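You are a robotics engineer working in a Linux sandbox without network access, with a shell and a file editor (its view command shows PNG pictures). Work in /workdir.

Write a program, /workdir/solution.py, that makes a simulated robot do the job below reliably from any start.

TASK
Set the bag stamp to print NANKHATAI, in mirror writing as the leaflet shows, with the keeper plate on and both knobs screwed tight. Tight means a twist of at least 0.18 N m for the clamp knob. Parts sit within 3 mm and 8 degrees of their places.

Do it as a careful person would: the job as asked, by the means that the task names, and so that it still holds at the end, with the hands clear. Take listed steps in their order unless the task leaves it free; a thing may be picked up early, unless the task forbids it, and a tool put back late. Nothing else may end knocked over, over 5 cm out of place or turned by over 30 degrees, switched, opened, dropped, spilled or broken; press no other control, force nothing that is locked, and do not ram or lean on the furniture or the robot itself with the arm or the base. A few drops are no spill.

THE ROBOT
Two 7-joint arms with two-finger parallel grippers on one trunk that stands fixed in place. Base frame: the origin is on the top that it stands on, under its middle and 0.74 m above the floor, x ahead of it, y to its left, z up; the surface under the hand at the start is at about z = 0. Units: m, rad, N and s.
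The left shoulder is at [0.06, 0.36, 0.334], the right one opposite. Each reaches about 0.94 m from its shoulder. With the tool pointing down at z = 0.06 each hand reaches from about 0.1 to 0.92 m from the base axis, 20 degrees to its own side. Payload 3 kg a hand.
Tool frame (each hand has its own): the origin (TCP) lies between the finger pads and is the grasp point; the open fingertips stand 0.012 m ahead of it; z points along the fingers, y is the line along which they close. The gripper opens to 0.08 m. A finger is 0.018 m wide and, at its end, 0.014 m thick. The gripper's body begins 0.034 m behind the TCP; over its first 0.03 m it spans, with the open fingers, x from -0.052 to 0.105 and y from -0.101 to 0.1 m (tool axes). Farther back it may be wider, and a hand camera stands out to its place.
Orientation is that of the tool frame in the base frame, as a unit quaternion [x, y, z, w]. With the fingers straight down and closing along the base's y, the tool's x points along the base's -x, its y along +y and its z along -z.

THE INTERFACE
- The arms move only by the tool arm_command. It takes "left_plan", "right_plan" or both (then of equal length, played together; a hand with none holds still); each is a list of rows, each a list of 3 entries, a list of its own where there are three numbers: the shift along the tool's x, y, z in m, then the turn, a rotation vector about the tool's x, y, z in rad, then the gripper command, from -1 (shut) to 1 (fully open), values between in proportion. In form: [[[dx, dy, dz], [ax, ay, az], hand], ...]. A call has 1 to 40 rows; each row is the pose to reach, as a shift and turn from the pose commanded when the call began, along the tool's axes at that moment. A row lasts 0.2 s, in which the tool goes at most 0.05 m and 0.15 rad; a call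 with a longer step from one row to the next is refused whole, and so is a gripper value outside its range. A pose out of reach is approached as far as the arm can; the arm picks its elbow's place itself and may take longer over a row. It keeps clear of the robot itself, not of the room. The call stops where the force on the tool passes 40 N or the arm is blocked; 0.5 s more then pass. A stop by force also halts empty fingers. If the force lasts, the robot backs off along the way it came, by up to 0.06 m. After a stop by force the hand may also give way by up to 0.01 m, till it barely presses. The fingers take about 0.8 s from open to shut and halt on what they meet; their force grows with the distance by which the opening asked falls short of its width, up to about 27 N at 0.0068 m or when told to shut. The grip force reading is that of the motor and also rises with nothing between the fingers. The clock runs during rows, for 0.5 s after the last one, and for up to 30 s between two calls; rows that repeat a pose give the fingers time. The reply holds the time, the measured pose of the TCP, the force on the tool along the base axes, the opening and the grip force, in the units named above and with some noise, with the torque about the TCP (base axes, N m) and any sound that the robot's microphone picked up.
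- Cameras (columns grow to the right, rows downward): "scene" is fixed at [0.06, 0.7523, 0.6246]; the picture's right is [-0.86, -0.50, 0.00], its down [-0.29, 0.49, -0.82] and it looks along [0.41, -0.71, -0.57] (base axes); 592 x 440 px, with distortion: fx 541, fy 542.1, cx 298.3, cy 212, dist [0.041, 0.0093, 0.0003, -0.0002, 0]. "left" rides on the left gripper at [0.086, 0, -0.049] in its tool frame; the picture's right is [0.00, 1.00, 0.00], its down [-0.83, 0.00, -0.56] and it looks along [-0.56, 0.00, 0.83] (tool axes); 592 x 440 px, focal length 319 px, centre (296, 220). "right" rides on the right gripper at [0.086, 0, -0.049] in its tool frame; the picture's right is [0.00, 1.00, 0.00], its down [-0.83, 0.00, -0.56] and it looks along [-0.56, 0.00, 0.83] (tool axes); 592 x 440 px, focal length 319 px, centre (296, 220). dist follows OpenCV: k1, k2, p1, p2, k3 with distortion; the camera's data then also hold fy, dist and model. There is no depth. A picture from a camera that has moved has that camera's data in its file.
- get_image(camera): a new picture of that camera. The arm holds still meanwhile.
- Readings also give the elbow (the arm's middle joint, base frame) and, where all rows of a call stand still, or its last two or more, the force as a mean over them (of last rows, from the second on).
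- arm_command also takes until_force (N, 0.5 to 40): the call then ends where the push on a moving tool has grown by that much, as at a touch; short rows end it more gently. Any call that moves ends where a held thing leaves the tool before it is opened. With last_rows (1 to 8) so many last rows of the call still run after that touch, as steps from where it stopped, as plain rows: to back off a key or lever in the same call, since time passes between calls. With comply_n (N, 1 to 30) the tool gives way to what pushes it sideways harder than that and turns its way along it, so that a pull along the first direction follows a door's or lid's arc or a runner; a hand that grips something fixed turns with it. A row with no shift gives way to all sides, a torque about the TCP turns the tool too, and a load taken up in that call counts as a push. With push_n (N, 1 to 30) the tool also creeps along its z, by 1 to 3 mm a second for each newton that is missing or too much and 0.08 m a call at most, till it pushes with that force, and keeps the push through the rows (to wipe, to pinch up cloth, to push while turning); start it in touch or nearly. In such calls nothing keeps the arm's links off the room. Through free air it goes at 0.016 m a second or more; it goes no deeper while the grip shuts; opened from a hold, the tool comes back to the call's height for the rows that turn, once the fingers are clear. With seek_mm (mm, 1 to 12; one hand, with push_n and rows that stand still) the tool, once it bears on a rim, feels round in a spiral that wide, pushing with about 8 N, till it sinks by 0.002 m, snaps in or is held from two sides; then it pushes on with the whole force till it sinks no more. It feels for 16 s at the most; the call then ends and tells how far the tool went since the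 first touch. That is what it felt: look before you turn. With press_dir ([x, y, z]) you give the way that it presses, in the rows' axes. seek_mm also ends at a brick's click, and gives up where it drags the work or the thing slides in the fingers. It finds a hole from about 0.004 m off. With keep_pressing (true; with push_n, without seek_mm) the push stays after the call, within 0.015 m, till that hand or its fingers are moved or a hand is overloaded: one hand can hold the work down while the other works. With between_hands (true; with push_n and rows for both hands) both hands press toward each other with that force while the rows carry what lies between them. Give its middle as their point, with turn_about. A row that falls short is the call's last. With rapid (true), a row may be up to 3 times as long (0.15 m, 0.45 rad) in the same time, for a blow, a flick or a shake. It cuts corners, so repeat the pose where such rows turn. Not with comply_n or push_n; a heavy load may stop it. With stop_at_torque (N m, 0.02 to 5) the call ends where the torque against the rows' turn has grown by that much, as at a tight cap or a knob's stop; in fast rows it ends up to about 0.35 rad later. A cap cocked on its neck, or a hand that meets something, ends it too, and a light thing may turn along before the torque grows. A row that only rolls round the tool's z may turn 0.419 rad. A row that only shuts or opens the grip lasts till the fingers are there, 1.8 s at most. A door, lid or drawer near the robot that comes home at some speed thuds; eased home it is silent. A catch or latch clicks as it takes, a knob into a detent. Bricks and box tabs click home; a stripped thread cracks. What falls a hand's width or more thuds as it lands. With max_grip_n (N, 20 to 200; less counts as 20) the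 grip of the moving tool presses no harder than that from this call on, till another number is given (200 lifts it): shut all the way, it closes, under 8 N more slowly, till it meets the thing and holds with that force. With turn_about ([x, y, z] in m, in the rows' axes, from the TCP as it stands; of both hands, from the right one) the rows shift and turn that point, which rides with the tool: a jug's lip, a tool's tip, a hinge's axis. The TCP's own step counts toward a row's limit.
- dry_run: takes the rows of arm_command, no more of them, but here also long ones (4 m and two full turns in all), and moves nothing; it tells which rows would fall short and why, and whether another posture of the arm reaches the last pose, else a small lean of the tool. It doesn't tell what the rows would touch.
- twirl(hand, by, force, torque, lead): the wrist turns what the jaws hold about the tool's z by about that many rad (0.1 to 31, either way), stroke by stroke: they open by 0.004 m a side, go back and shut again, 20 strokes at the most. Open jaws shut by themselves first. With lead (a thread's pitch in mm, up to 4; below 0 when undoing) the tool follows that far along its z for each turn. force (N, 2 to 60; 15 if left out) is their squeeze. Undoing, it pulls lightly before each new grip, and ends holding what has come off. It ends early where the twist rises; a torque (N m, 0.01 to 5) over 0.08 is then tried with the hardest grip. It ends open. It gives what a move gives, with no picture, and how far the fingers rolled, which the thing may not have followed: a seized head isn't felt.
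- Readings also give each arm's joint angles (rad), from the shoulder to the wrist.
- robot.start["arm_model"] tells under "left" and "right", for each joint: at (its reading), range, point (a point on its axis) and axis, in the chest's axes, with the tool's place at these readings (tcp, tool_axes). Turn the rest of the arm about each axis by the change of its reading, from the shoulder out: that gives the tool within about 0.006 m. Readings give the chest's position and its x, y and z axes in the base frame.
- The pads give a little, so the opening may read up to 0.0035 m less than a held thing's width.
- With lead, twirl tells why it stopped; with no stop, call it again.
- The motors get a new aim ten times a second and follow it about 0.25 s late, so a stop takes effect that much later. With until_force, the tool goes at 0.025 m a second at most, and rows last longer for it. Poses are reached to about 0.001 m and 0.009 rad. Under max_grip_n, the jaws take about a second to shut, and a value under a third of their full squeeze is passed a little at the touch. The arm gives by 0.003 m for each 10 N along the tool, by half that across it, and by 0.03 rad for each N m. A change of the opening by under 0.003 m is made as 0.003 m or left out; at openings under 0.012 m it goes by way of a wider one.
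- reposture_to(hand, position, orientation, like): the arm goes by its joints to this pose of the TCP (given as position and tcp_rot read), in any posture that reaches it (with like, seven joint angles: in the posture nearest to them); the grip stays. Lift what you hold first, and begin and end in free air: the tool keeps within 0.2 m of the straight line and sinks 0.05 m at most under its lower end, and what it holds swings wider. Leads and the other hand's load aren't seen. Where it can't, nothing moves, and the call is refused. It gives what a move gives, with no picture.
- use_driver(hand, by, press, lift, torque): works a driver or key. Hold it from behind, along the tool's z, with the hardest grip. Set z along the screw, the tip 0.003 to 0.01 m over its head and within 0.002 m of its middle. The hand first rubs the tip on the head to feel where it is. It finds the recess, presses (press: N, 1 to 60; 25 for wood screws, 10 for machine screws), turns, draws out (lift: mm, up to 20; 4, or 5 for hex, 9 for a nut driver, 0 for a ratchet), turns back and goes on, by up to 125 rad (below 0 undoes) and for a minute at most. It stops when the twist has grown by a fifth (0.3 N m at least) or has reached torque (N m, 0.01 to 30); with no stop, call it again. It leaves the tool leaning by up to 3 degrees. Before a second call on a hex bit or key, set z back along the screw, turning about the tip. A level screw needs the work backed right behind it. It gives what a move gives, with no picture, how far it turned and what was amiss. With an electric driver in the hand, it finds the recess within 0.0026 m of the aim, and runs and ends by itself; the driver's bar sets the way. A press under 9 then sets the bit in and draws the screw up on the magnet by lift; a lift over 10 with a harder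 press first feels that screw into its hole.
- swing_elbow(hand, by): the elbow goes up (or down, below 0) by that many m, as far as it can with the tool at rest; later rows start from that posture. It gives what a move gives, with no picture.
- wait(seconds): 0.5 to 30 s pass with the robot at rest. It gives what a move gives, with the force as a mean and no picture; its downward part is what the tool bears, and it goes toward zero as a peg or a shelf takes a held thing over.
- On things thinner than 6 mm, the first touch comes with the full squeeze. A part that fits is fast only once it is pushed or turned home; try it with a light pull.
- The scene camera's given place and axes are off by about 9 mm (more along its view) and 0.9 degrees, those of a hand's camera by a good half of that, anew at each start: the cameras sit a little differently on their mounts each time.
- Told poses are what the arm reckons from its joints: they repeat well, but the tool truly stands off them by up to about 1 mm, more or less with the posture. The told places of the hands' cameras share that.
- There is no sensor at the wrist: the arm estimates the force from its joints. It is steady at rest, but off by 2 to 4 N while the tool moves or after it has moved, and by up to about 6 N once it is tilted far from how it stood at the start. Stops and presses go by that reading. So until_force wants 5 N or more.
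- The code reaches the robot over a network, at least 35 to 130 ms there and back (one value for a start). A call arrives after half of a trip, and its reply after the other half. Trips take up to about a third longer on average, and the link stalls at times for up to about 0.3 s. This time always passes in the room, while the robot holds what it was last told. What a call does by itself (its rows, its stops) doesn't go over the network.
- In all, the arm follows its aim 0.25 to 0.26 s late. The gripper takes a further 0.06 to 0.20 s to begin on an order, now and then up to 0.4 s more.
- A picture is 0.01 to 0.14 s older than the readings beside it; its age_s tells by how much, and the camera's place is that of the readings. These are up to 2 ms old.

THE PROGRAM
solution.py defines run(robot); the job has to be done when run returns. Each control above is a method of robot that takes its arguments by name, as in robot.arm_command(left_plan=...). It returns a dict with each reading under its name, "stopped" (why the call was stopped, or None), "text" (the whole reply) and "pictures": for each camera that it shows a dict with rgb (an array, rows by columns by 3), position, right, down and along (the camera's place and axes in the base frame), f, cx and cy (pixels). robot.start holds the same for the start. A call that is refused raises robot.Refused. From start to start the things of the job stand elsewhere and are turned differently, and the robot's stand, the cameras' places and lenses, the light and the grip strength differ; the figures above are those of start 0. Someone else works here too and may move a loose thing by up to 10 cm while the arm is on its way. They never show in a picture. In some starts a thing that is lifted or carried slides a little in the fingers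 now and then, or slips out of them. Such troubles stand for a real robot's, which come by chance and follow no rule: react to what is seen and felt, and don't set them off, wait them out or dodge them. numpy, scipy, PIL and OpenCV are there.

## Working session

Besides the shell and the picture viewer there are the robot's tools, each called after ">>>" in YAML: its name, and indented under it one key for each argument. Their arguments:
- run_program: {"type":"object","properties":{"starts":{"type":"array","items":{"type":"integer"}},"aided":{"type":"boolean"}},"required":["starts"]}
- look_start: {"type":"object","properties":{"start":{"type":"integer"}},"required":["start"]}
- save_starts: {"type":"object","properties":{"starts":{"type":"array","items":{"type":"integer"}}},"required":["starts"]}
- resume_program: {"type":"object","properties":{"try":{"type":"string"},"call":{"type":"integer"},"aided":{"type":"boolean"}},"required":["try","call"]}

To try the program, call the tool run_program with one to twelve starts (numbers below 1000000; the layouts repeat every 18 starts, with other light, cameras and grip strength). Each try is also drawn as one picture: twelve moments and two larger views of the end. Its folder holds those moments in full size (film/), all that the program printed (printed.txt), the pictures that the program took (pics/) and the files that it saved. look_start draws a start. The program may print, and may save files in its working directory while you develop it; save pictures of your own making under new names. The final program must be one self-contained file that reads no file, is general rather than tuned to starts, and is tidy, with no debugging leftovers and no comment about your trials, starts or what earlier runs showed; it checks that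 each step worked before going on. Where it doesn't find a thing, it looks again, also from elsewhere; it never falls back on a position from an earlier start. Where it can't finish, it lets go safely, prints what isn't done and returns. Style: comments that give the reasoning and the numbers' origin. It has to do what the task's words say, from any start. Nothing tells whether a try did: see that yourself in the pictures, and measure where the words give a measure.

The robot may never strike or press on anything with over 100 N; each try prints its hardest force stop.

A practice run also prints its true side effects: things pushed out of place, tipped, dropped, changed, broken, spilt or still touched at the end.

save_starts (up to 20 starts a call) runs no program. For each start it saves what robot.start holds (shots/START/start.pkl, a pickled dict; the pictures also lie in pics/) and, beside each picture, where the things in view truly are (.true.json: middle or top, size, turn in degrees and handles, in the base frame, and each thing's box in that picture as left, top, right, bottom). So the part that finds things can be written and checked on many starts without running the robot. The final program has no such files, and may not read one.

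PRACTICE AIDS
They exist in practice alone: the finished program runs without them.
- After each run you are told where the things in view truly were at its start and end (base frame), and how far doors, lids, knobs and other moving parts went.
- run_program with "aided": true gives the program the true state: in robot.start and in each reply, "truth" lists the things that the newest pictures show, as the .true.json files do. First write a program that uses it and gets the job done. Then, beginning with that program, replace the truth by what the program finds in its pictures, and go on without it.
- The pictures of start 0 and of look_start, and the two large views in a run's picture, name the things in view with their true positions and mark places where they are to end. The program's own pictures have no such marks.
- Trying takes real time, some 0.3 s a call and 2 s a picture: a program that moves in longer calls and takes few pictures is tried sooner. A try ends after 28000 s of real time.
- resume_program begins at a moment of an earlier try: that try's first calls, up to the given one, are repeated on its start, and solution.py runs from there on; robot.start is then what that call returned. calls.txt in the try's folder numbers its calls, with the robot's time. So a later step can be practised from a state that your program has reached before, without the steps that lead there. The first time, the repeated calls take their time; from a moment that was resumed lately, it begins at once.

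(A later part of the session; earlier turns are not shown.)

```bash
cd /workdir; cat dev/p4_plan.py
```

```text
# ----------------------------------------------------------------------------------------------
# Ways to hold a thing and to set it down
# ----------------------------------------------------------------------------------------------

HOVER = 0.055       # the hand looks from this high over a grasp, clear of the tallest block
PLAY = 0.010        # the fingers open this much wider than the thing, if there is room
KNOB_OPENING = 0.034    # between strokes; wider, the fingers would meet the last letter
ALL_ROUND = np.arange(0, 360, 30) * DEG
ON_ITS_SIDE = 8     # the cost of setting a thing down other than upright
ARM_WEIGHT = 0.3    # what the arm's comfort counts beside the safety of a grasp
RESTING = np.array([(0, 0, 1), (1, 0, 0), (-1, 0, 0), (0, 0.99, -0.139), (0, -0.99, -0.139)])  # what may point up
HAND_OUTLINE = np.unique((PALM + fingers(0.02)).corners.reshape(-1, 3) * [1, 0, 1], axis=0)


def lifted(P, by):
    """Tool poses moved upward, in the plane of the pads so that these pass the thing freely."""
    up = np.array([0, 0, 1]) - P[..., 2, 1, None] * P[..., :3, 1]
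    return pose(by * up / norm(up)[..., None]) @ P


def lowest(T, points):
    """The height of the lowest of the points, for each of the poses T."""
    return (T[..., 2, :3] @ points.T).min(-1) + T[..., 2, 3]


def tightness(gap, weight):
    """A cost for coming nearer than 5 mm, the sum of what pictures and arm may be off by."""
    return np.where(gap > 0.0008, weight * np.maximum(1 - gap / 0.005, 0), np.inf)


def settled(shape, T, level):
    """The pose into which a thing tips when it is let go so: the nearest way that it can rest."""
    up = RESTING[np.argmax(RESTING @ T[2, :3])]
    axis = np.cross(T[:3, :3] @ up, [0, 0, 1])
    about = shift(*shape.middle(T))
    return shape.rest(about @ twist(np.r_[0, 0, 0, axis]) @ inv(about) @ T, level)


def stances(shape, held):
    """How to set down a thing that is held so (in tool axes): tool poses over the origin, costs.

    The hand can tilt by about 33 degrees with its camera down and by 62 with it up before it meets
    the table, which together is just enough to stand a lying block up. A block may be let go a few
    degrees off upright; it tips only at 20. Failing that, the thing is laid on a side.
    """
    ups = held[:, :3, :3] @ RESTING.T
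    best, cheapest = np.zeros_like(held), np.full(len(held), np.inf)
    for side, lean in itertools.product(range(len(RESTING)), (0, 2, -2, 4, -4, 7, -7)):
        x, y, z = ups[..., side].T
        P = DOWN @ spin(1, np.arctan2(x, -z) + lean * DEG)
        P[:, 2, 3] = -lowest(P @ held, shape.corners)
        P[:, 0, 3] = -(P @ held @ [*shape.middle(np.eye(4)), 1])[:, 0]
        cost = ON_ITS_SIDE * (side > 0) + 0.2 * abs(lean) + tightness(lowest(P, HAND_OUTLINE), 2)
        better = (cost < cheapest) & (P[:, 2, 2] < 0) & (np.abs(y) < 0.25)
        best[better], cheapest[better] = P[better], cost[better]
    return best, cheapest


@dataclass
class Grasps:
    """Tool poses in a thing's frame. Those of one `family` differ only by a shift.

    Each has the width between the pads, a cost, and further costs for setting the thing down and
    for fitting it to the holder.
    """
    T: np.ndarray
    family: np.ndarray
    width: np.ndarray
    cost: np.ndarray
    setting: np.ndarray
    fitting: np.ndarray

    def ranked(self, T, to_fit):
        """The grasps that keep the hand off the table with the thing at T, best first, and costs."""
        poses = T @ self.T
        tilt, roll = np.arccos(np.clip(-poses[:, 2, 2], -1, 1)), np.abs(poses[:, 2, 1])
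        cost = self.cost + (self.fitting if to_fit else self.setting) + 2 * tilt + 2 * roll
        index = np.flatnonzero(np.isfinite(cost) & (tilt < 72 * DEG) & (roll < 0.72))
        index = index[lowest(poses[index], HAND_OUTLINE) > 0.0008]
        index = index[np.argsort(cost[index])]
        return index, cost[index]


def face(x, z0, z1):
    """Points 2 mm apart on a flat side, `x` mm to both sides of its middle."""
    return np.array(list(itertools.product(np.arange(1 - x, x, 2), [0], np.arange(z0 + 1, z1, 2)))) * MM


def side_grasps(shape, width, frames, step, side, avoid=np.zeros((0, 3)), fits=lambda T: False):
    """Grasps across two opposite sides, along the y of each frame and at any tilt about it.

    The more of `side` the pads cover the better, and they must keep off `avoid`. `fits` tells
    which of the grasps leave room for fitting the thing.
    """
    tilts, x, z = (a.ravel() for a in np.meshgrid(np.arange(0, 360, step), np.arange(-14, 15, 2),
                                                  np.arange(-8, 33, 2)))
    T = pose(np.c_[x, 0 * x, z] * MM) @ DOWN @ spin(1, tilts * DEG)

    def under_pad(points, margin):
        x, z = (np.float32(row[:, :3]) @ np.float32(points.T) + row[:, 3:] for row in inv(T).swapaxes(0, 1)[::2])
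        return (np.abs(x) < 0.009 + margin) & (z > -0.009) & (z < 0.012 + margin)

    cover = under_pad(side, 0).mean(1)
    cover /= cover.max()
    # The thing stays 6 mm clear of the palm, and a round one has to lie well within the pads' width.
    off_centre = np.abs(inv(T)[:, 0] @ [*side.mean(0), 1])
    keep = ((cover > 0.27) & ~under_pad(avoid, 0.0025).any(1) & ((off_centre < 0.004) | (shape is not KNOB))
            & (lowest(inv(frames[0] @ T), shape.corners) > -0.028))
    each = lambda values: np.tile(values[keep], len(frames))
    T = (frames[:, None] @ T[keep]).reshape(-1, 4, 4)
    family = each(tilts) + 360 * np.repeat(np.arange(len(frames)), keep.sum()) + 1j * width
    return Grasps(T, family, np.full(len(T), width), 1.5 / each(cover) - 1.5 + 0.03 * np.abs(each(x)),
                  stances(shape, inv(T))[1], np.where(fits(T), 0, np.full(len(T), np.inf)))


def all_grasps():
    """The grasps of blocks, knobs and the plate, by their colour."""
    # A block goes into its pocket held across the holder, by its body, with the hand above its foot.
    across = side_grasps(BLANK, 0.019, spin(2, [0, np.pi]), 3, face(7, FOOT_TOP, BODY_TOP), face(7, 0, FOOT_TOP),
                         lambda T: (lowest(T, HAND_OUTLINE) > 0.0115) & (T[:, 2, 2] < -0.7))
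    along = side_grasps(BLANK, 0.014, spin(2, [np.pi / 2, -np.pi / 2]), 3, face(9, 0, BODY_TOP))
    ends = shift(z=TYPE_HEIGHT / 2 * MM) @ spin(0, [np.pi / 2, -np.pi / 2]) @ shift(z=-0.015)
    by_ends = side_grasps(BLANK, 0.031, ends, 6, face(6, 7, 23))
    by_foot = side_grasps(BLANK, 0.024, spin(2, [0, np.pi]), 3, face(7, 1, FOOT_TOP))
    kinds = (across, along, by_ends, by_foot)
    block = Grasps(*map(np.concatenate, zip(*(vars(kind).values() for kind in kinds))))
    # A knob is screwed about the tool's own axis.
    knob = side_grasps(KNOB, 0.025, spin(2, np.arange(0, 360, 15) * DEG), 6, face(3, 2, KNOB_TOP),
                       fits=lambda T: (T[:, 2, 2] < -0.999) & (norm(T[:, :2, 3]) == 0) & (T[:, 2, 3] > 0.013))
    # The plate is held across its width with the fingertips 5 mm below it. It hangs level when held
    # near its middle; 14 mm off that, the camera has the end of the window in view.
    x, z, turns = (a.ravel() for a in np.meshgrid([-14, -30, 0, 20], [7, 9, 11, 13], [0, 180]))
    plate = Grasps(spin(2, turns * DEG) @ pose(np.c_[x, 0 * x, z] * MM) @ DOWN, turns + 1j * x,
                   np.full(len(x), 0.042), 0.1 * np.abs(x + 14) + 0.3 * (z - 7), 0.0 * x, 0.0 * x)
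    return {"cream": block, "dark": knob, "brass": plate}


@dataclass
class Plan:
    """A way to take a thing: the tool's pose in the thing's frame, and the fingers' settings."""
    arm: Arm
    thing: Thing
    grasp: np.ndarray
    width: float
    opening: float
    cost: float


class Planner:
    """Chooses grasps, places to set things down, and strokes.

    `failed` lists the arms and tool poses that have been tried in vain, so that a second attempt
    goes about it differently.
    """

    def __init__(self, scene):
        self.scene, self.grasps, self.failed = scene, all_grasps(), []

    def room(self, thing, poses, opening):
        """A cost for the hand's nearness to other things; most for those that could be upset."""
        points = np.array(poses)[:, :3, 3]
        middle = points.mean(0)
        within = norm(points - middle).max() + 0.2
        return sum(tightness(hand_gap(poses, opening, boxes.near(middle, within), 0.005), weight)
                   for boxes, weight in ((self.scene.fixtures(), 1), (self.scene.things(but=thing), 4)))

    def effort(self, arm, thing, P):
        """The arm's cost for coming down to the pose P."""
        misses = [apart(P, Q) for tried, Q in self.failed if tried is arm]
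        return (ARM_WEIGHT * arm.effort([lifted(P, HOVER), P], self.scene.obstacles(but=thing))
                + sum(3 * np.exp(-distance / 0.02 - angle / 0.3) for distance, angle in misses))

    def seat_room(self, thing, poses, width):
        """The hand's room at a seat, shut and opened; taken a little above, as it may stop there."""
        poses = lifted(poses, 0.006 if thing.shape is PLATE else 0.002)
        shut = self.room(thing, poses, width) if thing.is_block else 0
        return 0.5 * np.minimum(shut, 8) + self.room(thing, poses, width + 0.008)

    def grasp(self, arm, thing, seats=None):
        """The best plan for taking the thing, or None.

        With `seats`, the grasp must suit fitting the thing, at one of these poses if any are given;
        else it must suit setting the thing down.
        """
        grasps = self.grasps[thing.shape.cue]
        index, cost = grasps.ranked(thing.T, seats is not None)
        best, tried = Plan(arm, thing, None, 0, 0, np.inf), defaultdict(list)
        for first in range(0, len(index), 300):
            if cost[first] > best.cost - 0.8:
                break
            chunk, found = index[first:first + 300], []
            for width in set(grasps.width[chunk]):
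                these = grasps.width[chunk] == width
                G, base = grasps.T[chunk[these]], cost[first:first + 300][these]
                if seats:
                    base = base + np.min([self.seat_room(thing, seat @ G, width) for seat in seats], 0)
                for play, extra in ((PLAY, 0), (0.006, 1)):
                    total = base + extra + self.room(thing, thing.T @ G, width + play)
                    found += [(c, i, width + play) for c, i in zip(total, chunk[these]) if c < np.inf]
            for total, i, opening in sorted(found):
                # Nearly equal grasps fare alike with the arm, so only the best of a family is tried;
                # but close to the arm's own column a few millimetres decide.
                P = thing.T @ grasps.T[i]
                out = min(norm(P[:2, 3] - arm.chain.shoulder[:2]), 0.2)
                if total > best.cost - 0.8 or any(cheaper <= total and out < before + 0.003
                                                  for cheaper, before in tried[grasps.family[i]]):
                    continue
                if self.room(thing, [lifted(P, by) for by in (0.012, 0.025, 0.04, HOVER)], opening).max() > total:
                    continue
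                tried[grasps.family[i]].append((total, out))
                total += self.effort(arm, thing, P)
                if seats and total < best.cost:
                    total += min(self.effort(arm, thing, seat @ grasps.T[i]) for seat in seats)
                if total < best.cost:
                    best = Plan(arm, thing, grasps.T[i], grasps.width[i], opening, total)
        return best if best.cost < np.inf else None

    def seat(self, arm, thing, seats, held):
        """Which of the seats suits the arm best with the thing held so; None if none will do."""
        poses = np.array(seats) @ inv(held)
        costs = self.seat_room(thing, poses, arm.width) + [self.effort(arm, thing, P) for P in poses]
        return costs.argmin() if costs.min() < np.inf else None

    def spots(self, arm, reach):
        """Level places on the table or the mat with `reach` of room round them, clear of the walls,
        the leaflet and the arms' feet by a hand's breadth."""
        scene = self.scene
        xy = np.array(list(itertools.product(np.arange(0.2, 0.6, 0.015), np.arange(-0.55, 0.5, 0.015))))
        spots = raised(xy, 0.004)
        keep = scene.supports().distance(spots) > reach - 0.01
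        if scene.mat is not None:
            on_mat = MAT.solid.at(scene.mat).grown([-reach / 2, -reach / 2, 0]).distance(spots) < 0
            keep, spots[on_mat, 2] = keep | on_mat, 0.012
        keep &= scene.things().distance(spots) > reach
        keep &= (scene.screens() + scene.walls()).distance(spots + [0, 0, 0.06]) > reach + 0.07
        keep &= np.minimum(*(norm(xy - a.chain.shoulder[:2]) for a in (arm, arm.other))) > 0.25
        return spots[keep] - [0, 0, 0.004]

    def spot(self, arm, thing, held):
        """The tool pose for setting the thing down near the hand, at a place and turn from which it
        can be taken up again in the best way; and the level there. None if there is no room."""
        if thing.shape is PLATE:
            return self.on_rests(arm, thing, held)
        (stance,), (cost,) = stances(thing.shape, held[None])
        spots = self.spots(arm, 0.045)
        if cost == np.inf or not len(spots):
            return None
        grasps = self.grasps[thing.shape.cue]
        again = grasps.ranked(stance @ held, to_fit=cost < ON_ITS_SIDE)[0][:1]
        uses = [(stance, arm.width + PLAY), *zip(stance @ held @ grasps.T[again], grasps.width[again] + PLAY)]
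        way = 3 * norm(spots[:, :2] - arm.T[:2, 3])
        spots, way = spots[np.argsort(way)], np.sort(way)
        best, cheapest = None, np.inf
        for first, yaw in itertools.product(range(0, len(spots), 80), np.arange(0, 360, 20) * DEG):
            if way[first] > cheapest - 0.8:
                break
            places, cost = pose(spots[first:first + 80], rot(2, yaw)), way[first:first + 80]
            for P, opening in uses:
                # A further 10 mm from other things leave room for the poses to change a little.
                cost = (cost + self.room(thing, lifted(places @ P, 0.001), opening)
                        + (hand_gap(places @ P, opening, self.scene.things(), 0.015) < 0.015))
            if cost.min() < cheapest - 0.8:
                place = places[cost.argmin()]
                total = cost.min() + sum(self.effort(arm, thing, place @ P) for P, _ in uses)
                if total < cheapest:
                    best, cheapest = (place @ stance, place[2, 3]), total
        return best

    def on_rests(self, arm, plate, held):
        """The same for the plate, which goes back on its rests."""
        T = self.scene.plate_home
        k = self.seat(arm, plate, [T, T @ HALF_TURN], held)
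        return None if k is None else ((T, T @ HALF_TURN)[k] @ inv(held), T[2, 3])

    def strokes(self, arm, stud):
        """How to turn a knob with the TCP at this point: the tool's poses above it and along a stroke,
        or None; and a cost.

        The open fingers must pass the last letter, and the hand the leaflet and the other hand.
        """
        scene, step = self.scene, 15 * DEG
        poses = shift(*stud) @ DOWN @ spin(2, np.arange(24) * step)
        letters = sum((thing.solid.at(scene.holder) for thing in scene.fitted.values() if thing.is_block), NOTHING)
        tall = scene.upright_things() + PALM.grown(0.01).at(arm.other.chain.tool(arm.other.q))
        free = (hand_gap(poses, KNOB_OPENING, letters) > 0.002) & (hand_gap(poses, 0.04, tall) > 0.008)
        best, cheapest = None, np.inf
        for count, first in itertools.product((10, 8, 6, 4, 2), range(24)):
            shortness = 0.5 * (10 - count)
            if shortness < cheapest - 2.5 and np.roll(free, -first)[:count + 1].all():
                way = [lifted(poses[first], HOVER), *np.roll(poses, -first, 0)[:count + 1:2]]
                cost = shortness + arm.effort(way, scene.obstacles())
                if cost < cheapest:
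                    best, cheapest = way, cost
        return best, cheapest

    def steadying(self, arms, stud):
        """Which arm is to hold the stamp down while the other turns the knob at this point, and its
        pose in the holder's frame; None if no two ways go together.

        The shut fingers press on one of the far letters: these stand highest, so the hand can lean
        away to any side.
        """
        holder = self.scene.holder
        end = -np.sign(carry(inv(holder), stud)[0])
        grasps = np.array([flat(end * k * PITCH * MM, 0, (POCKET_FLOOR + TYPE_HEIGHT) * MM, yaw) @ DOWN
                           @ spin(1, tilt * DEG) @ shift(0.009 * np.sign(tilt), 0, -0.012)
                           for k, yaw, tilt in itertools.product((4, 2), ALL_ROUND, (0, -25, 25, 45))])
        poses = holder @ grasps
        # The turning hand sweeps 115 mm round the stud; the farther the other keeps from that the better.
        away = norm(PALM.at(poses).corners[..., :2] - stud[:2]).reshape(len(poses), -1).min(1)
        costs = 30 * np.maximum(0.19 - away, 0) + sum(self.room(None, lifted(poses, by), 0) for by in (0.005, HOVER))
        options = [(costs[k] + self.effort(arm, None, poses[k]), arm, k)
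                   for arm in arms for k in np.argsort(costs)[:30] if costs[k] < np.inf]
        best, cheapest = None, np.inf
        for cost, arm, k in sorted(options, key=lambda option: option[0]):
            descent = [lifted(poses[k], HOVER), poses[k]]
            path = cost < cheapest - 3 and next(arm.ways(descent, may_wander=False), None)
            if path:
                # The strokes are planned as if this arm were there already.
                real, arm.q = arm.q, arm.chain.follow(path[-1][None], *descent)[0][0]
                way, turning = self.strokes(arm.other, stud)
                if cost + turning < cheapest and next(arm.other.ways(way, may_wander=False), None):
                    best, cheapest = (arm, grasps[k]), cost + turning
                arm.q = real
        return best
```

```bash
cd /workdir; cat dev/p3_scene.py
```

```text
# ----------------------------------------------------------------------------------------------
# What is known of the table
# ----------------------------------------------------------------------------------------------

# The trunk's round foot, the bracket on it and its pole; and the feet of the arms.
STAND = Boxes.mm((-55, 55, -55, 55, 0, 90), (-200, 75, -32, 32, 0, 125), (-200, 40, -30, 30, 0, 700),
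                 (-60, 135, 290, 430, 0, 200), (-60, 135, -430, -290, 0, 200))
UNSEEN = Boxes.mm((120, 760, -680, 700, 0, 65), (430, 760, -450, 360, 0, 170),
                  (500, 760, -450, 360, 0, 275))            # all that may be there before looking
CLOSE = 0.28        # within this distance a letter's stroke is three pixels wide or more


@dataclass(eq=False)
class Thing:
    """A part of the stamp: its pose and the level that it touches.

    It is `sure` once its height and tilt are known, which takes views from two directions.
    """
    shape: Shape
    T: np.ndarray
    level: float = 0.0
    leans: bool = False
    sure: bool = False
    letter: str = ""
    looks: int = 0      # close looks at it that have left doubt
    turned: float = 0   # how far a knob has been turned on its stud

    @property
    def solid(self):
        return self.shape.solid.at(self.T)

    @property
    def middle(self):
        return self.shape.middle(self.T)

    @property
    def is_block(self):
        return self.shape.cue == "cream"

    @property
    def upright(self):
        return self.T[2, 2] > np.cos(8 * DEG)

    def __str__(self):
        name = {"cream": "block " + self.letter, "dark": "knob", "brass": "plate"}[self.shape.cue]
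        return name.strip()


def pocket(k):
    """The k-th letter's place in the holder. A stamp is set from right to left."""
    return shift((len(WORD) // 2 - k) * PITCH * MM, 0, POCKET_FLOOR * MM)


def two_directions(views, point):
    """Whether two of the views see the point from close by, and 20 degrees or more apart."""
    sights = np.array([view.eye - point for view in views]).reshape(-1, 3)
    sights = (sights / norm(sights)[:, None])[norm(sights) < CLOSE]
    return (sights @ sights.T).min(initial=1) < np.cos(20 * DEG)


def weigh(views, shape, T):
    """How far the colours bear a small shape out: in mm^2 a view, and as a share of its area."""
    patches = [Patch(view, shape.middle(T), shape.cue, 26, 2) for view in views]
    total, area = sum(patch.evidence(shape, T) for patch in patches)
    return float(total / 4 / len(views)), float(total / area)


class Scene:
    def __init__(self):
        self.holder = self.leaflet = self.mat = self.board = self.plate_home = None     # poses
        self.cloth = NOTHING
        self.plate = None       # while it lies about
        self.loose = []         # blocks and knobs that lie about
        self.fitted = {}        # what has been put on the holder, by place, in the holder's frame

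    @property
    def blocks(self):
        return [thing for thing in self.loose if thing.is_block]

    @property
    def knobs(self):
        return [thing for thing in self.loose if not thing.is_block]

    def complete(self):
        """Whether all parts are accounted for: the word's letters, two spare ones and two knobs."""
        return len(self.loose) + sum(place.shape is not PLATE for place in self.fitted) >= len(WORD) + 4

    def doubtful(self):
        """The things whose pose or letter wants a closer look, and hasn't had three."""
        return [thing for thing in self.loose if thing.looks < 3
                and (not thing.sure or thing.is_block and thing.upright and not thing.letter)]

    def add(self, thing):
        if thing.shape is PLATE:
            self.plate = thing
        else:
            self.loose.append(thing)

    def remove(self, thing):
        if thing is self.plate:
            self.plate = None
        else:
            self.loose.remove(thing)

    def on_holder(self, thing):
        """Whether the thing is on the holder, or so near that it would be in the fingers' way."""
        return thing.solid.gaps(HOLDER.solid.at(self.holder)).min() < 0.015

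    def note_fitted(self, place):
        """Counts a part as fitted if it has been seen sitting in this place."""
        for thing, seat in itertools.product(self.loose + [self.plate], place.seats):
            if thing and thing.sure and thing.shape is place.shape and place.holds(inv(self.holder @ seat) @ thing.T):
                self.remove(thing)
                thing.T, self.fitted[place] = seat, thing
                return True
        return False

    def stamp(self):
        """The holder's shape with the edges of the letters and the plate that are on it."""
        edges, solid = POCKETS.edges, HOLLOW
        for thing in self.fitted.values():
            edges += thing.shape.edges[thing.shape.edges.cue != ""].at(thing.T)
            solid += thing.solid
        return Shape(edges, solid)

    def walls(self):
        """The table stands in a corner. The wall ahead may be anywhere behind the leaflet's stand."""
        ahead = 650 if self.leaflet is None else self.leaflet[0, 3] / MM + 190
        return Boxes.mm((ahead, 900, -1500, 1500, 0, 1500), (-500, 900, -800, -680, 0, 1500))

    def supports(self, holder=HOLDER.solid):
        """The large things that something may lie on or lean against."""
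        known = ((MAT.solid, self.mat), (BOARD.solid, self.board), (RESTS, self.plate_home), (holder, self.holder))
        return sum((solid.at(T) for solid, T in known if T is not None), NOTHING)

    def screens(self):
        """The things with red on them that are no part of the job."""
        return self.cloth + (NOTHING if self.leaflet is None else LEAFLET.solid.at(self.leaflet))

    def upright_things(self):
        return self.screens() + self.walls() + STAND

    def parts_on(self, but=None):
        """What has been put on the holder."""
        return sum((thing.solid.at(self.holder) for thing in self.fitted.values() if thing is not but), NOTHING)

    def things(self, but=None):
        return sum((thing.solid for thing in self.loose + [self.plate] if thing not in (but, None)),
                   self.parts_on(but))

    def round_plate(self):
        """What hides the plate's edges. Letters in its window spoil those next to them as well."""
        return self.things(but=self.plate).grown(0.003)

    def fixtures(self):
        return TABLE + self.upright_things() + self.supports() + (UNSEEN if self.leaflet is None else NOTHING)

    def obstacles(self, but=None):
        return self.fixtures() + self.things(but)

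    def bearers(self, holder=HOLDER.solid):
        """All that is broad enough to bear a block or a knob."""
        boxes = self.supports(holder) + self.parts_on() + (self.plate.solid if self.plate else NOTHING)
        return boxes[boxes.half[:, :2].min(1) > 0.004]

    def levels(self, point):
        """The heights of the table and of what could bear a thing within its length of the point."""
        boxes = self.bearers(HOLLOW)
        near = norm(np.maximum(np.abs(boxes.local(point)) - boxes.half, 0)[:, :2]) < 0.025
        return sorted({0.0, *np.round(boxes.T[:, 2, 3] + boxes.half[:, 2], 3)[near].tolist()})

    def is_possible(self, shape, T, level, leans):
        """A thing can't cut into another, float beside one, or lean on nothing."""
        solid = shape.solid.at(shift(z=0.002) @ T)
        under = np.r_[shape.middle(T)[:2], level - 0.002]
        borne = level == 0 or self.bearers().distance(under) < 0.004
        propped = solid.gaps(self.supports() + self.things()).min() < 0.005
        return solid.gaps(self.bearers(HOLLOW)).min() > -0.003 and borne and (propped or not leans)

    def has_room_for(self, thing, margin=0.002):
        """Whether a thing that was seen is another than the known ones."""
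        return (self.things().distance(thing.middle) > margin
                and thing.solid.gaps(self.parts_on()).min() > -0.002)

    # Large things

    def map_large_things(self, views):
        """Places the boards, the plate, the leaflet and the cloth, as far as the views show them."""
        def find(shape, cue, *size):
            T = find_oblong(views, shape, cue, *size)
            return None if T is None else fit_level(views, shape, T, [8, 4, 2])[0]

        self.mat, self.board = find(MAT, "grey", 110, 110, 8), find(BOARD, "green", 140, 85, 8)
        self.leaflet = fit_level(views, LEAFLET, self.leaflet, [14, 8, 4, 2])[0]
        T = find_plate(views)
        if T is not None:
            self.plate, self.plate_home = Thing(PLATE, T), T
        # The checked cloth is the patch that is not wood round the place where red is dense.
        known = (self.supports() + self.upright_things()).distance(raised(GRID.reshape(-1, 2), 0.01))
        free = known.reshape(GRID.shape[:2]) > 0.012
        dense = blur(np.float32(free & (table_map(views, "red", 0.02) > 0)), 0.02 / CELL) > 0.15
        near = ndimage.distance_transform_edt(~dense) < 0.09 / CELL
        other = ndimage.binary_opening(table_map(views, "wood", 0.02) < 0, iterations=2)
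        cloth = ndimage.binary_propagation(dense & other, mask=other & near & free)
        for row in range(0, len(cloth), 4):
            xy = GRID[row:row + 4][cloth[row:row + 4]] / MM
            if len(xy):
                self.cloth += Boxes.mm((*np.c_[xy.min(0) - 2, xy.max(0) + 2].ravel(), 0, 35))

    # Blocks and knobs

    def blobs(self, view, cue):
        """Pixels in the middle of patches of that colour that have about the size of the sought."""
        if cue == "red":
            _, _, stats, px = cv2.connectedComponentsWithStats(np.uint8(view.maps[cue] > 127))
            px, size, least, most = px[1:], np.sqrt(stats[1:, cv2.CC_STAT_AREA]), 0.0012, 0.03
        else:
            patch = np.uint8(blur(view.maps[cue], 1.5) > 127)
            patch = cv2.morphologyEx(patch, cv2.MORPH_CLOSE, np.ones((7, 7) if cue == "dark" else 1))
            radius = blur(cv2.distanceTransform(patch, cv2.DIST_L2, 5), 1)
            peaks = (radius == ndimage.maximum_filter(radius, 31)) & (radius > 4)
            px, size, least, most = np.argwhere(peaks)[:, ::-1] * 1.0, radius[peaks], 0.0055, 0.018
        points = view.on_plane(px, 0.02)
        size, distance = size * view.depth(points) / view.f, norm(points - view.eye)
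        screens = self.upright_things().grown(0.008)
        if cue == "dark" and self.mat is not None:
            screens += MAT.solid.at(shift(z=0.016) @ self.mat)
        keep = (view.shows(points, screens, margin=8) & (size > least) & (size < most)
                & (distance < 0.45) & (view.eye[2] - 0.02 > 0.5 * distance))
        return list(zip(px[keep], points[keep]))

    def explains(self, view, px):
        """Whether a known thing covers this pixel."""
        return self.things().grown(0.002).hide(view.eye, view.on_plane(px[None], 0))[0]

    def identify(self, view, px, sought, views):
        """The thing at a blob, in the pose that suits the views best; None if there is none."""
        point, shape = view.on_plane(px, 0.02), KNOB if sought is KNOB else BLANK
        others = self.things() + self.screens()
        near = [v for v in views if v is not view and v.shows(point[None], others, 20)[0]
                and v.steepness(point) > 0.5]
        views = [view] + sorted(near, key=lambda v: norm(v.eye - point))[:3]
        levels = self.levels(point)
        # One view can leave a tilt ambiguous, so the guesses come from two.
        guesses = [(view, *guess) for guess in guess_poses(view, px, sought, levels[0])[:5]]
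        point = carry(guesses[0][1], sought.mark)
        for v in views[1:2]:
            guesses += [(v, *guess) for guess in guess_poses(v, v.project(point), sought, levels[0])[:3]]
        found = []
        for (v, start, leans), level in itertools.product(guesses, levels):
            mark = carry(start, sought.mark)
            start = shift(*v.on_plane(v.project(mark), mark[2] + level - levels[0]) - mark) @ start
            T = fit_lying([v], shape, start, level, leans, [4, 2], others)[0]
            T, share, hits = fit_lying(views, shape, T, level, leans, [5, 3, 2, 2], others)
            colour, part = weigh(views, sought, T)
            # An edge point found counts as much as 8 mm^2 of colour, one missed against it; the
            # rarer and the impossible poses have to be better by a margin.
            score = colour + 8 * hits * (2 - 1 / max(share, 0.1)) / len(views)
            score -= 60 * leans + 250 * (not self.is_possible(shape, T, level, leans))
            found.append((score, part, share, Thing(shape, T, level, leans)))
        score, part, share, thing = max(found, key=lambda entry: entry[0])
        thing.dbg = [(round(f[0]), round(f[1], 2), round(f[2], 2), round(np.arccos(f[3].T[2, 2].clip(-1, 1)) / DEG), f[3].level) for f in sorted(found, key=lambda e: -e[0])[:3]]  # DEBUG
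        self.last = thing  # DEBUG
        # Pictures disagree a little, so the edges of the best pose are checked in each on its own.
        _, shares, hits = zip(*[fit_lying([v], shape, thing.T, thing.level, False, [3, 2], others)
                                for v in views])
        share = np.average(shares, weights=np.add(hits, 1))
        thing.dbg.insert(0, (round(score), round(part, 2), round(float(share), 2), max(hits)))  # DEBUG
        if part < 0.25 or share < 0.58 or max(hits) < 25:
            return None
        thing.sure = two_directions(views, thing.middle)
        self.read(thing, views)
        return thing

    def read(self, thing, views):
        """Names a standing block's letter if the views leave no doubt."""
        views = [view for view in views
                 if view.steepness(thing.middle) > 0.6 and norm(view.eye - thing.middle) < CLOSE]
        if thing.is_block and thing.upright and views and not thing.letter:
            letter, T, match, lead = read_letter(views, thing.T)
            if match > 0.7 and lead > 0.07:
                thing.letter, thing.shape, thing.T = letter, BLOCKS[letter], T

    def discover(self, views):
        """Adds the blocks and knobs that the views show and that are not known yet."""
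        for cue, sought in SOUGHT.items():
            blobs = [(norm(point - view.eye) / view.steepness(point) ** 2, view, px)
                     for view in views for px, point in self.blobs(view, cue)]
            for _, view, px in sorted(blobs, key=lambda blob: blob[0]):
                if not self.complete() and not self.explains(view, px):
                    thing = self.identify(view, px, sought, views)
                    if thing and self.has_room_for(thing):
                        self.loose.append(thing)
                    else: self.rejected.append((cue, view.on_plane(px, .02), self.last.dbg[0]))  # DEBUG

    def confirm(self, thing, view):
        """Whether the view shows the thing where it is known to lie; if so it refines the pose."""
        others = self.things(thing) + self.screens()
        T, share, hits = fit_lying([view], thing.shape, thing.T, thing.level, False, [5, 3, 2], others)
        self.checks.append((str(thing), round(share, 2), hits, round(weigh([view], thing.shape, T)[1], 2), round(apart(T, thing.T)[0] / MM, 1)))  # DEBUG
        # Colour is the weaker witness: a block's top looks grey in the sun, and its sides like wood.
        if share < 0.5 or hits < 15 or share + weigh([view], thing.shape, T)[1] / 2 < 0.6:
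            return False
        thing.T = T
        self.read(thing, [view])
        return True

    def still_there(self, thing, view):
        """Brings all that the view shows up to date; tells whether this thing is where it was."""
        if thing.shape is PLATE:
            T, share, hits = fit_level([view], PLATE, thing.T, [10, 6, 3, 2], self.round_plate())
            self.checks.append((str(thing), round(share, 2), hits, round(apart(T, thing.T)[0] / MM, 1)))  # DEBUG
            thing.sure = share > 0.55 and hits > 40
            thing.T = T if thing.sure else thing.T
            self.update([view])
            return thing.sure
        there = self.confirm(thing, view)
        self.update([view], but=thing if there else None)
        thing.sure &= there
        return there

    def update(self, views, but=None):
        """Checks the loose things that the views show well, and looks for new ones.

        A thing that is not confirmed stays on the list, unsure, till its place is seen empty or
        something is found there afresh.
        """
        doubted = []
        for thing in self.loose:
            corners, others = carry(thing.T, thing.shape.corners), self.things(thing) + self.screens()
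            clear = [view for view in views if view.shows(corners, others).mean() > 0.7
                     and view.steepness(thing.middle) > 0.4 and norm(view.eye - thing.middle) < 0.36]
            if not clear or thing is but:
                continue
            view = min(clear, key=lambda view: norm(view.eye - thing.middle))
            second_look = not thing.sure and two_directions(clear, thing.middle)
            if second_look or not self.confirm(thing, view):
                doubted.append((thing, weigh(clear, thing.shape, thing.T)[1] < -0.5))
        for thing, _ in doubted:
            self.loose.remove(thing)
        self.discover(views)
        for thing, gone in doubted:
            if not gone and self.has_room_for(thing, 0.008):
                thing.sure = False
                self.loose.append(thing)
Scene.rejected = []; Scene.checks = []  # DEBUG
```

```bash
cd /workdir; cat lg.sh; ls runs | tail -12; for s in 25 32; do echo == $s; cat runs/025_start$s/printed.txt | cut -c1-200 | head -60; done
```

```text
#!/bin/sh
# lg.sh rundir [pattern to drop]
grep -v "^\[[0-9]* [0-9]*s\] \(pic\|  checks\|  count\)" /workdir/runs/$1/log.txt | sed 's/stopped in row [0-9]* ([a-z]* hand): the force on the tool changed by as much as was asked; the commanded pose now lies on the row.s line, as far along as the tool got/TOUCH/; s/\[([0-9-]*, [0-9.-]*, [0-9.]*, [0-9]*), (.*$//' | uniq | cut -c1-200
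022_start8
023_start3
024_start3
025_start19
025_start23
025_start25
025_start27
025_start28
025_start29
025_start31
025_start32
025_start34
== 25
nothing can be taken for letter 4 (K)
nothing can be taken for letter 4 (K)
nothing can be taken for knob 2
The stamp is set to print NANKHATAI.
== 32
the hand met something over the block
the hand met something over the block
nothing can be taken for letter 3 (N)
the right arm refuses reposture_to: it found no way there; nothing moved
nothing can be taken for letter 3 (N)
there is no room to take the block that way
The stamp is set to print NANKHATAI.
```

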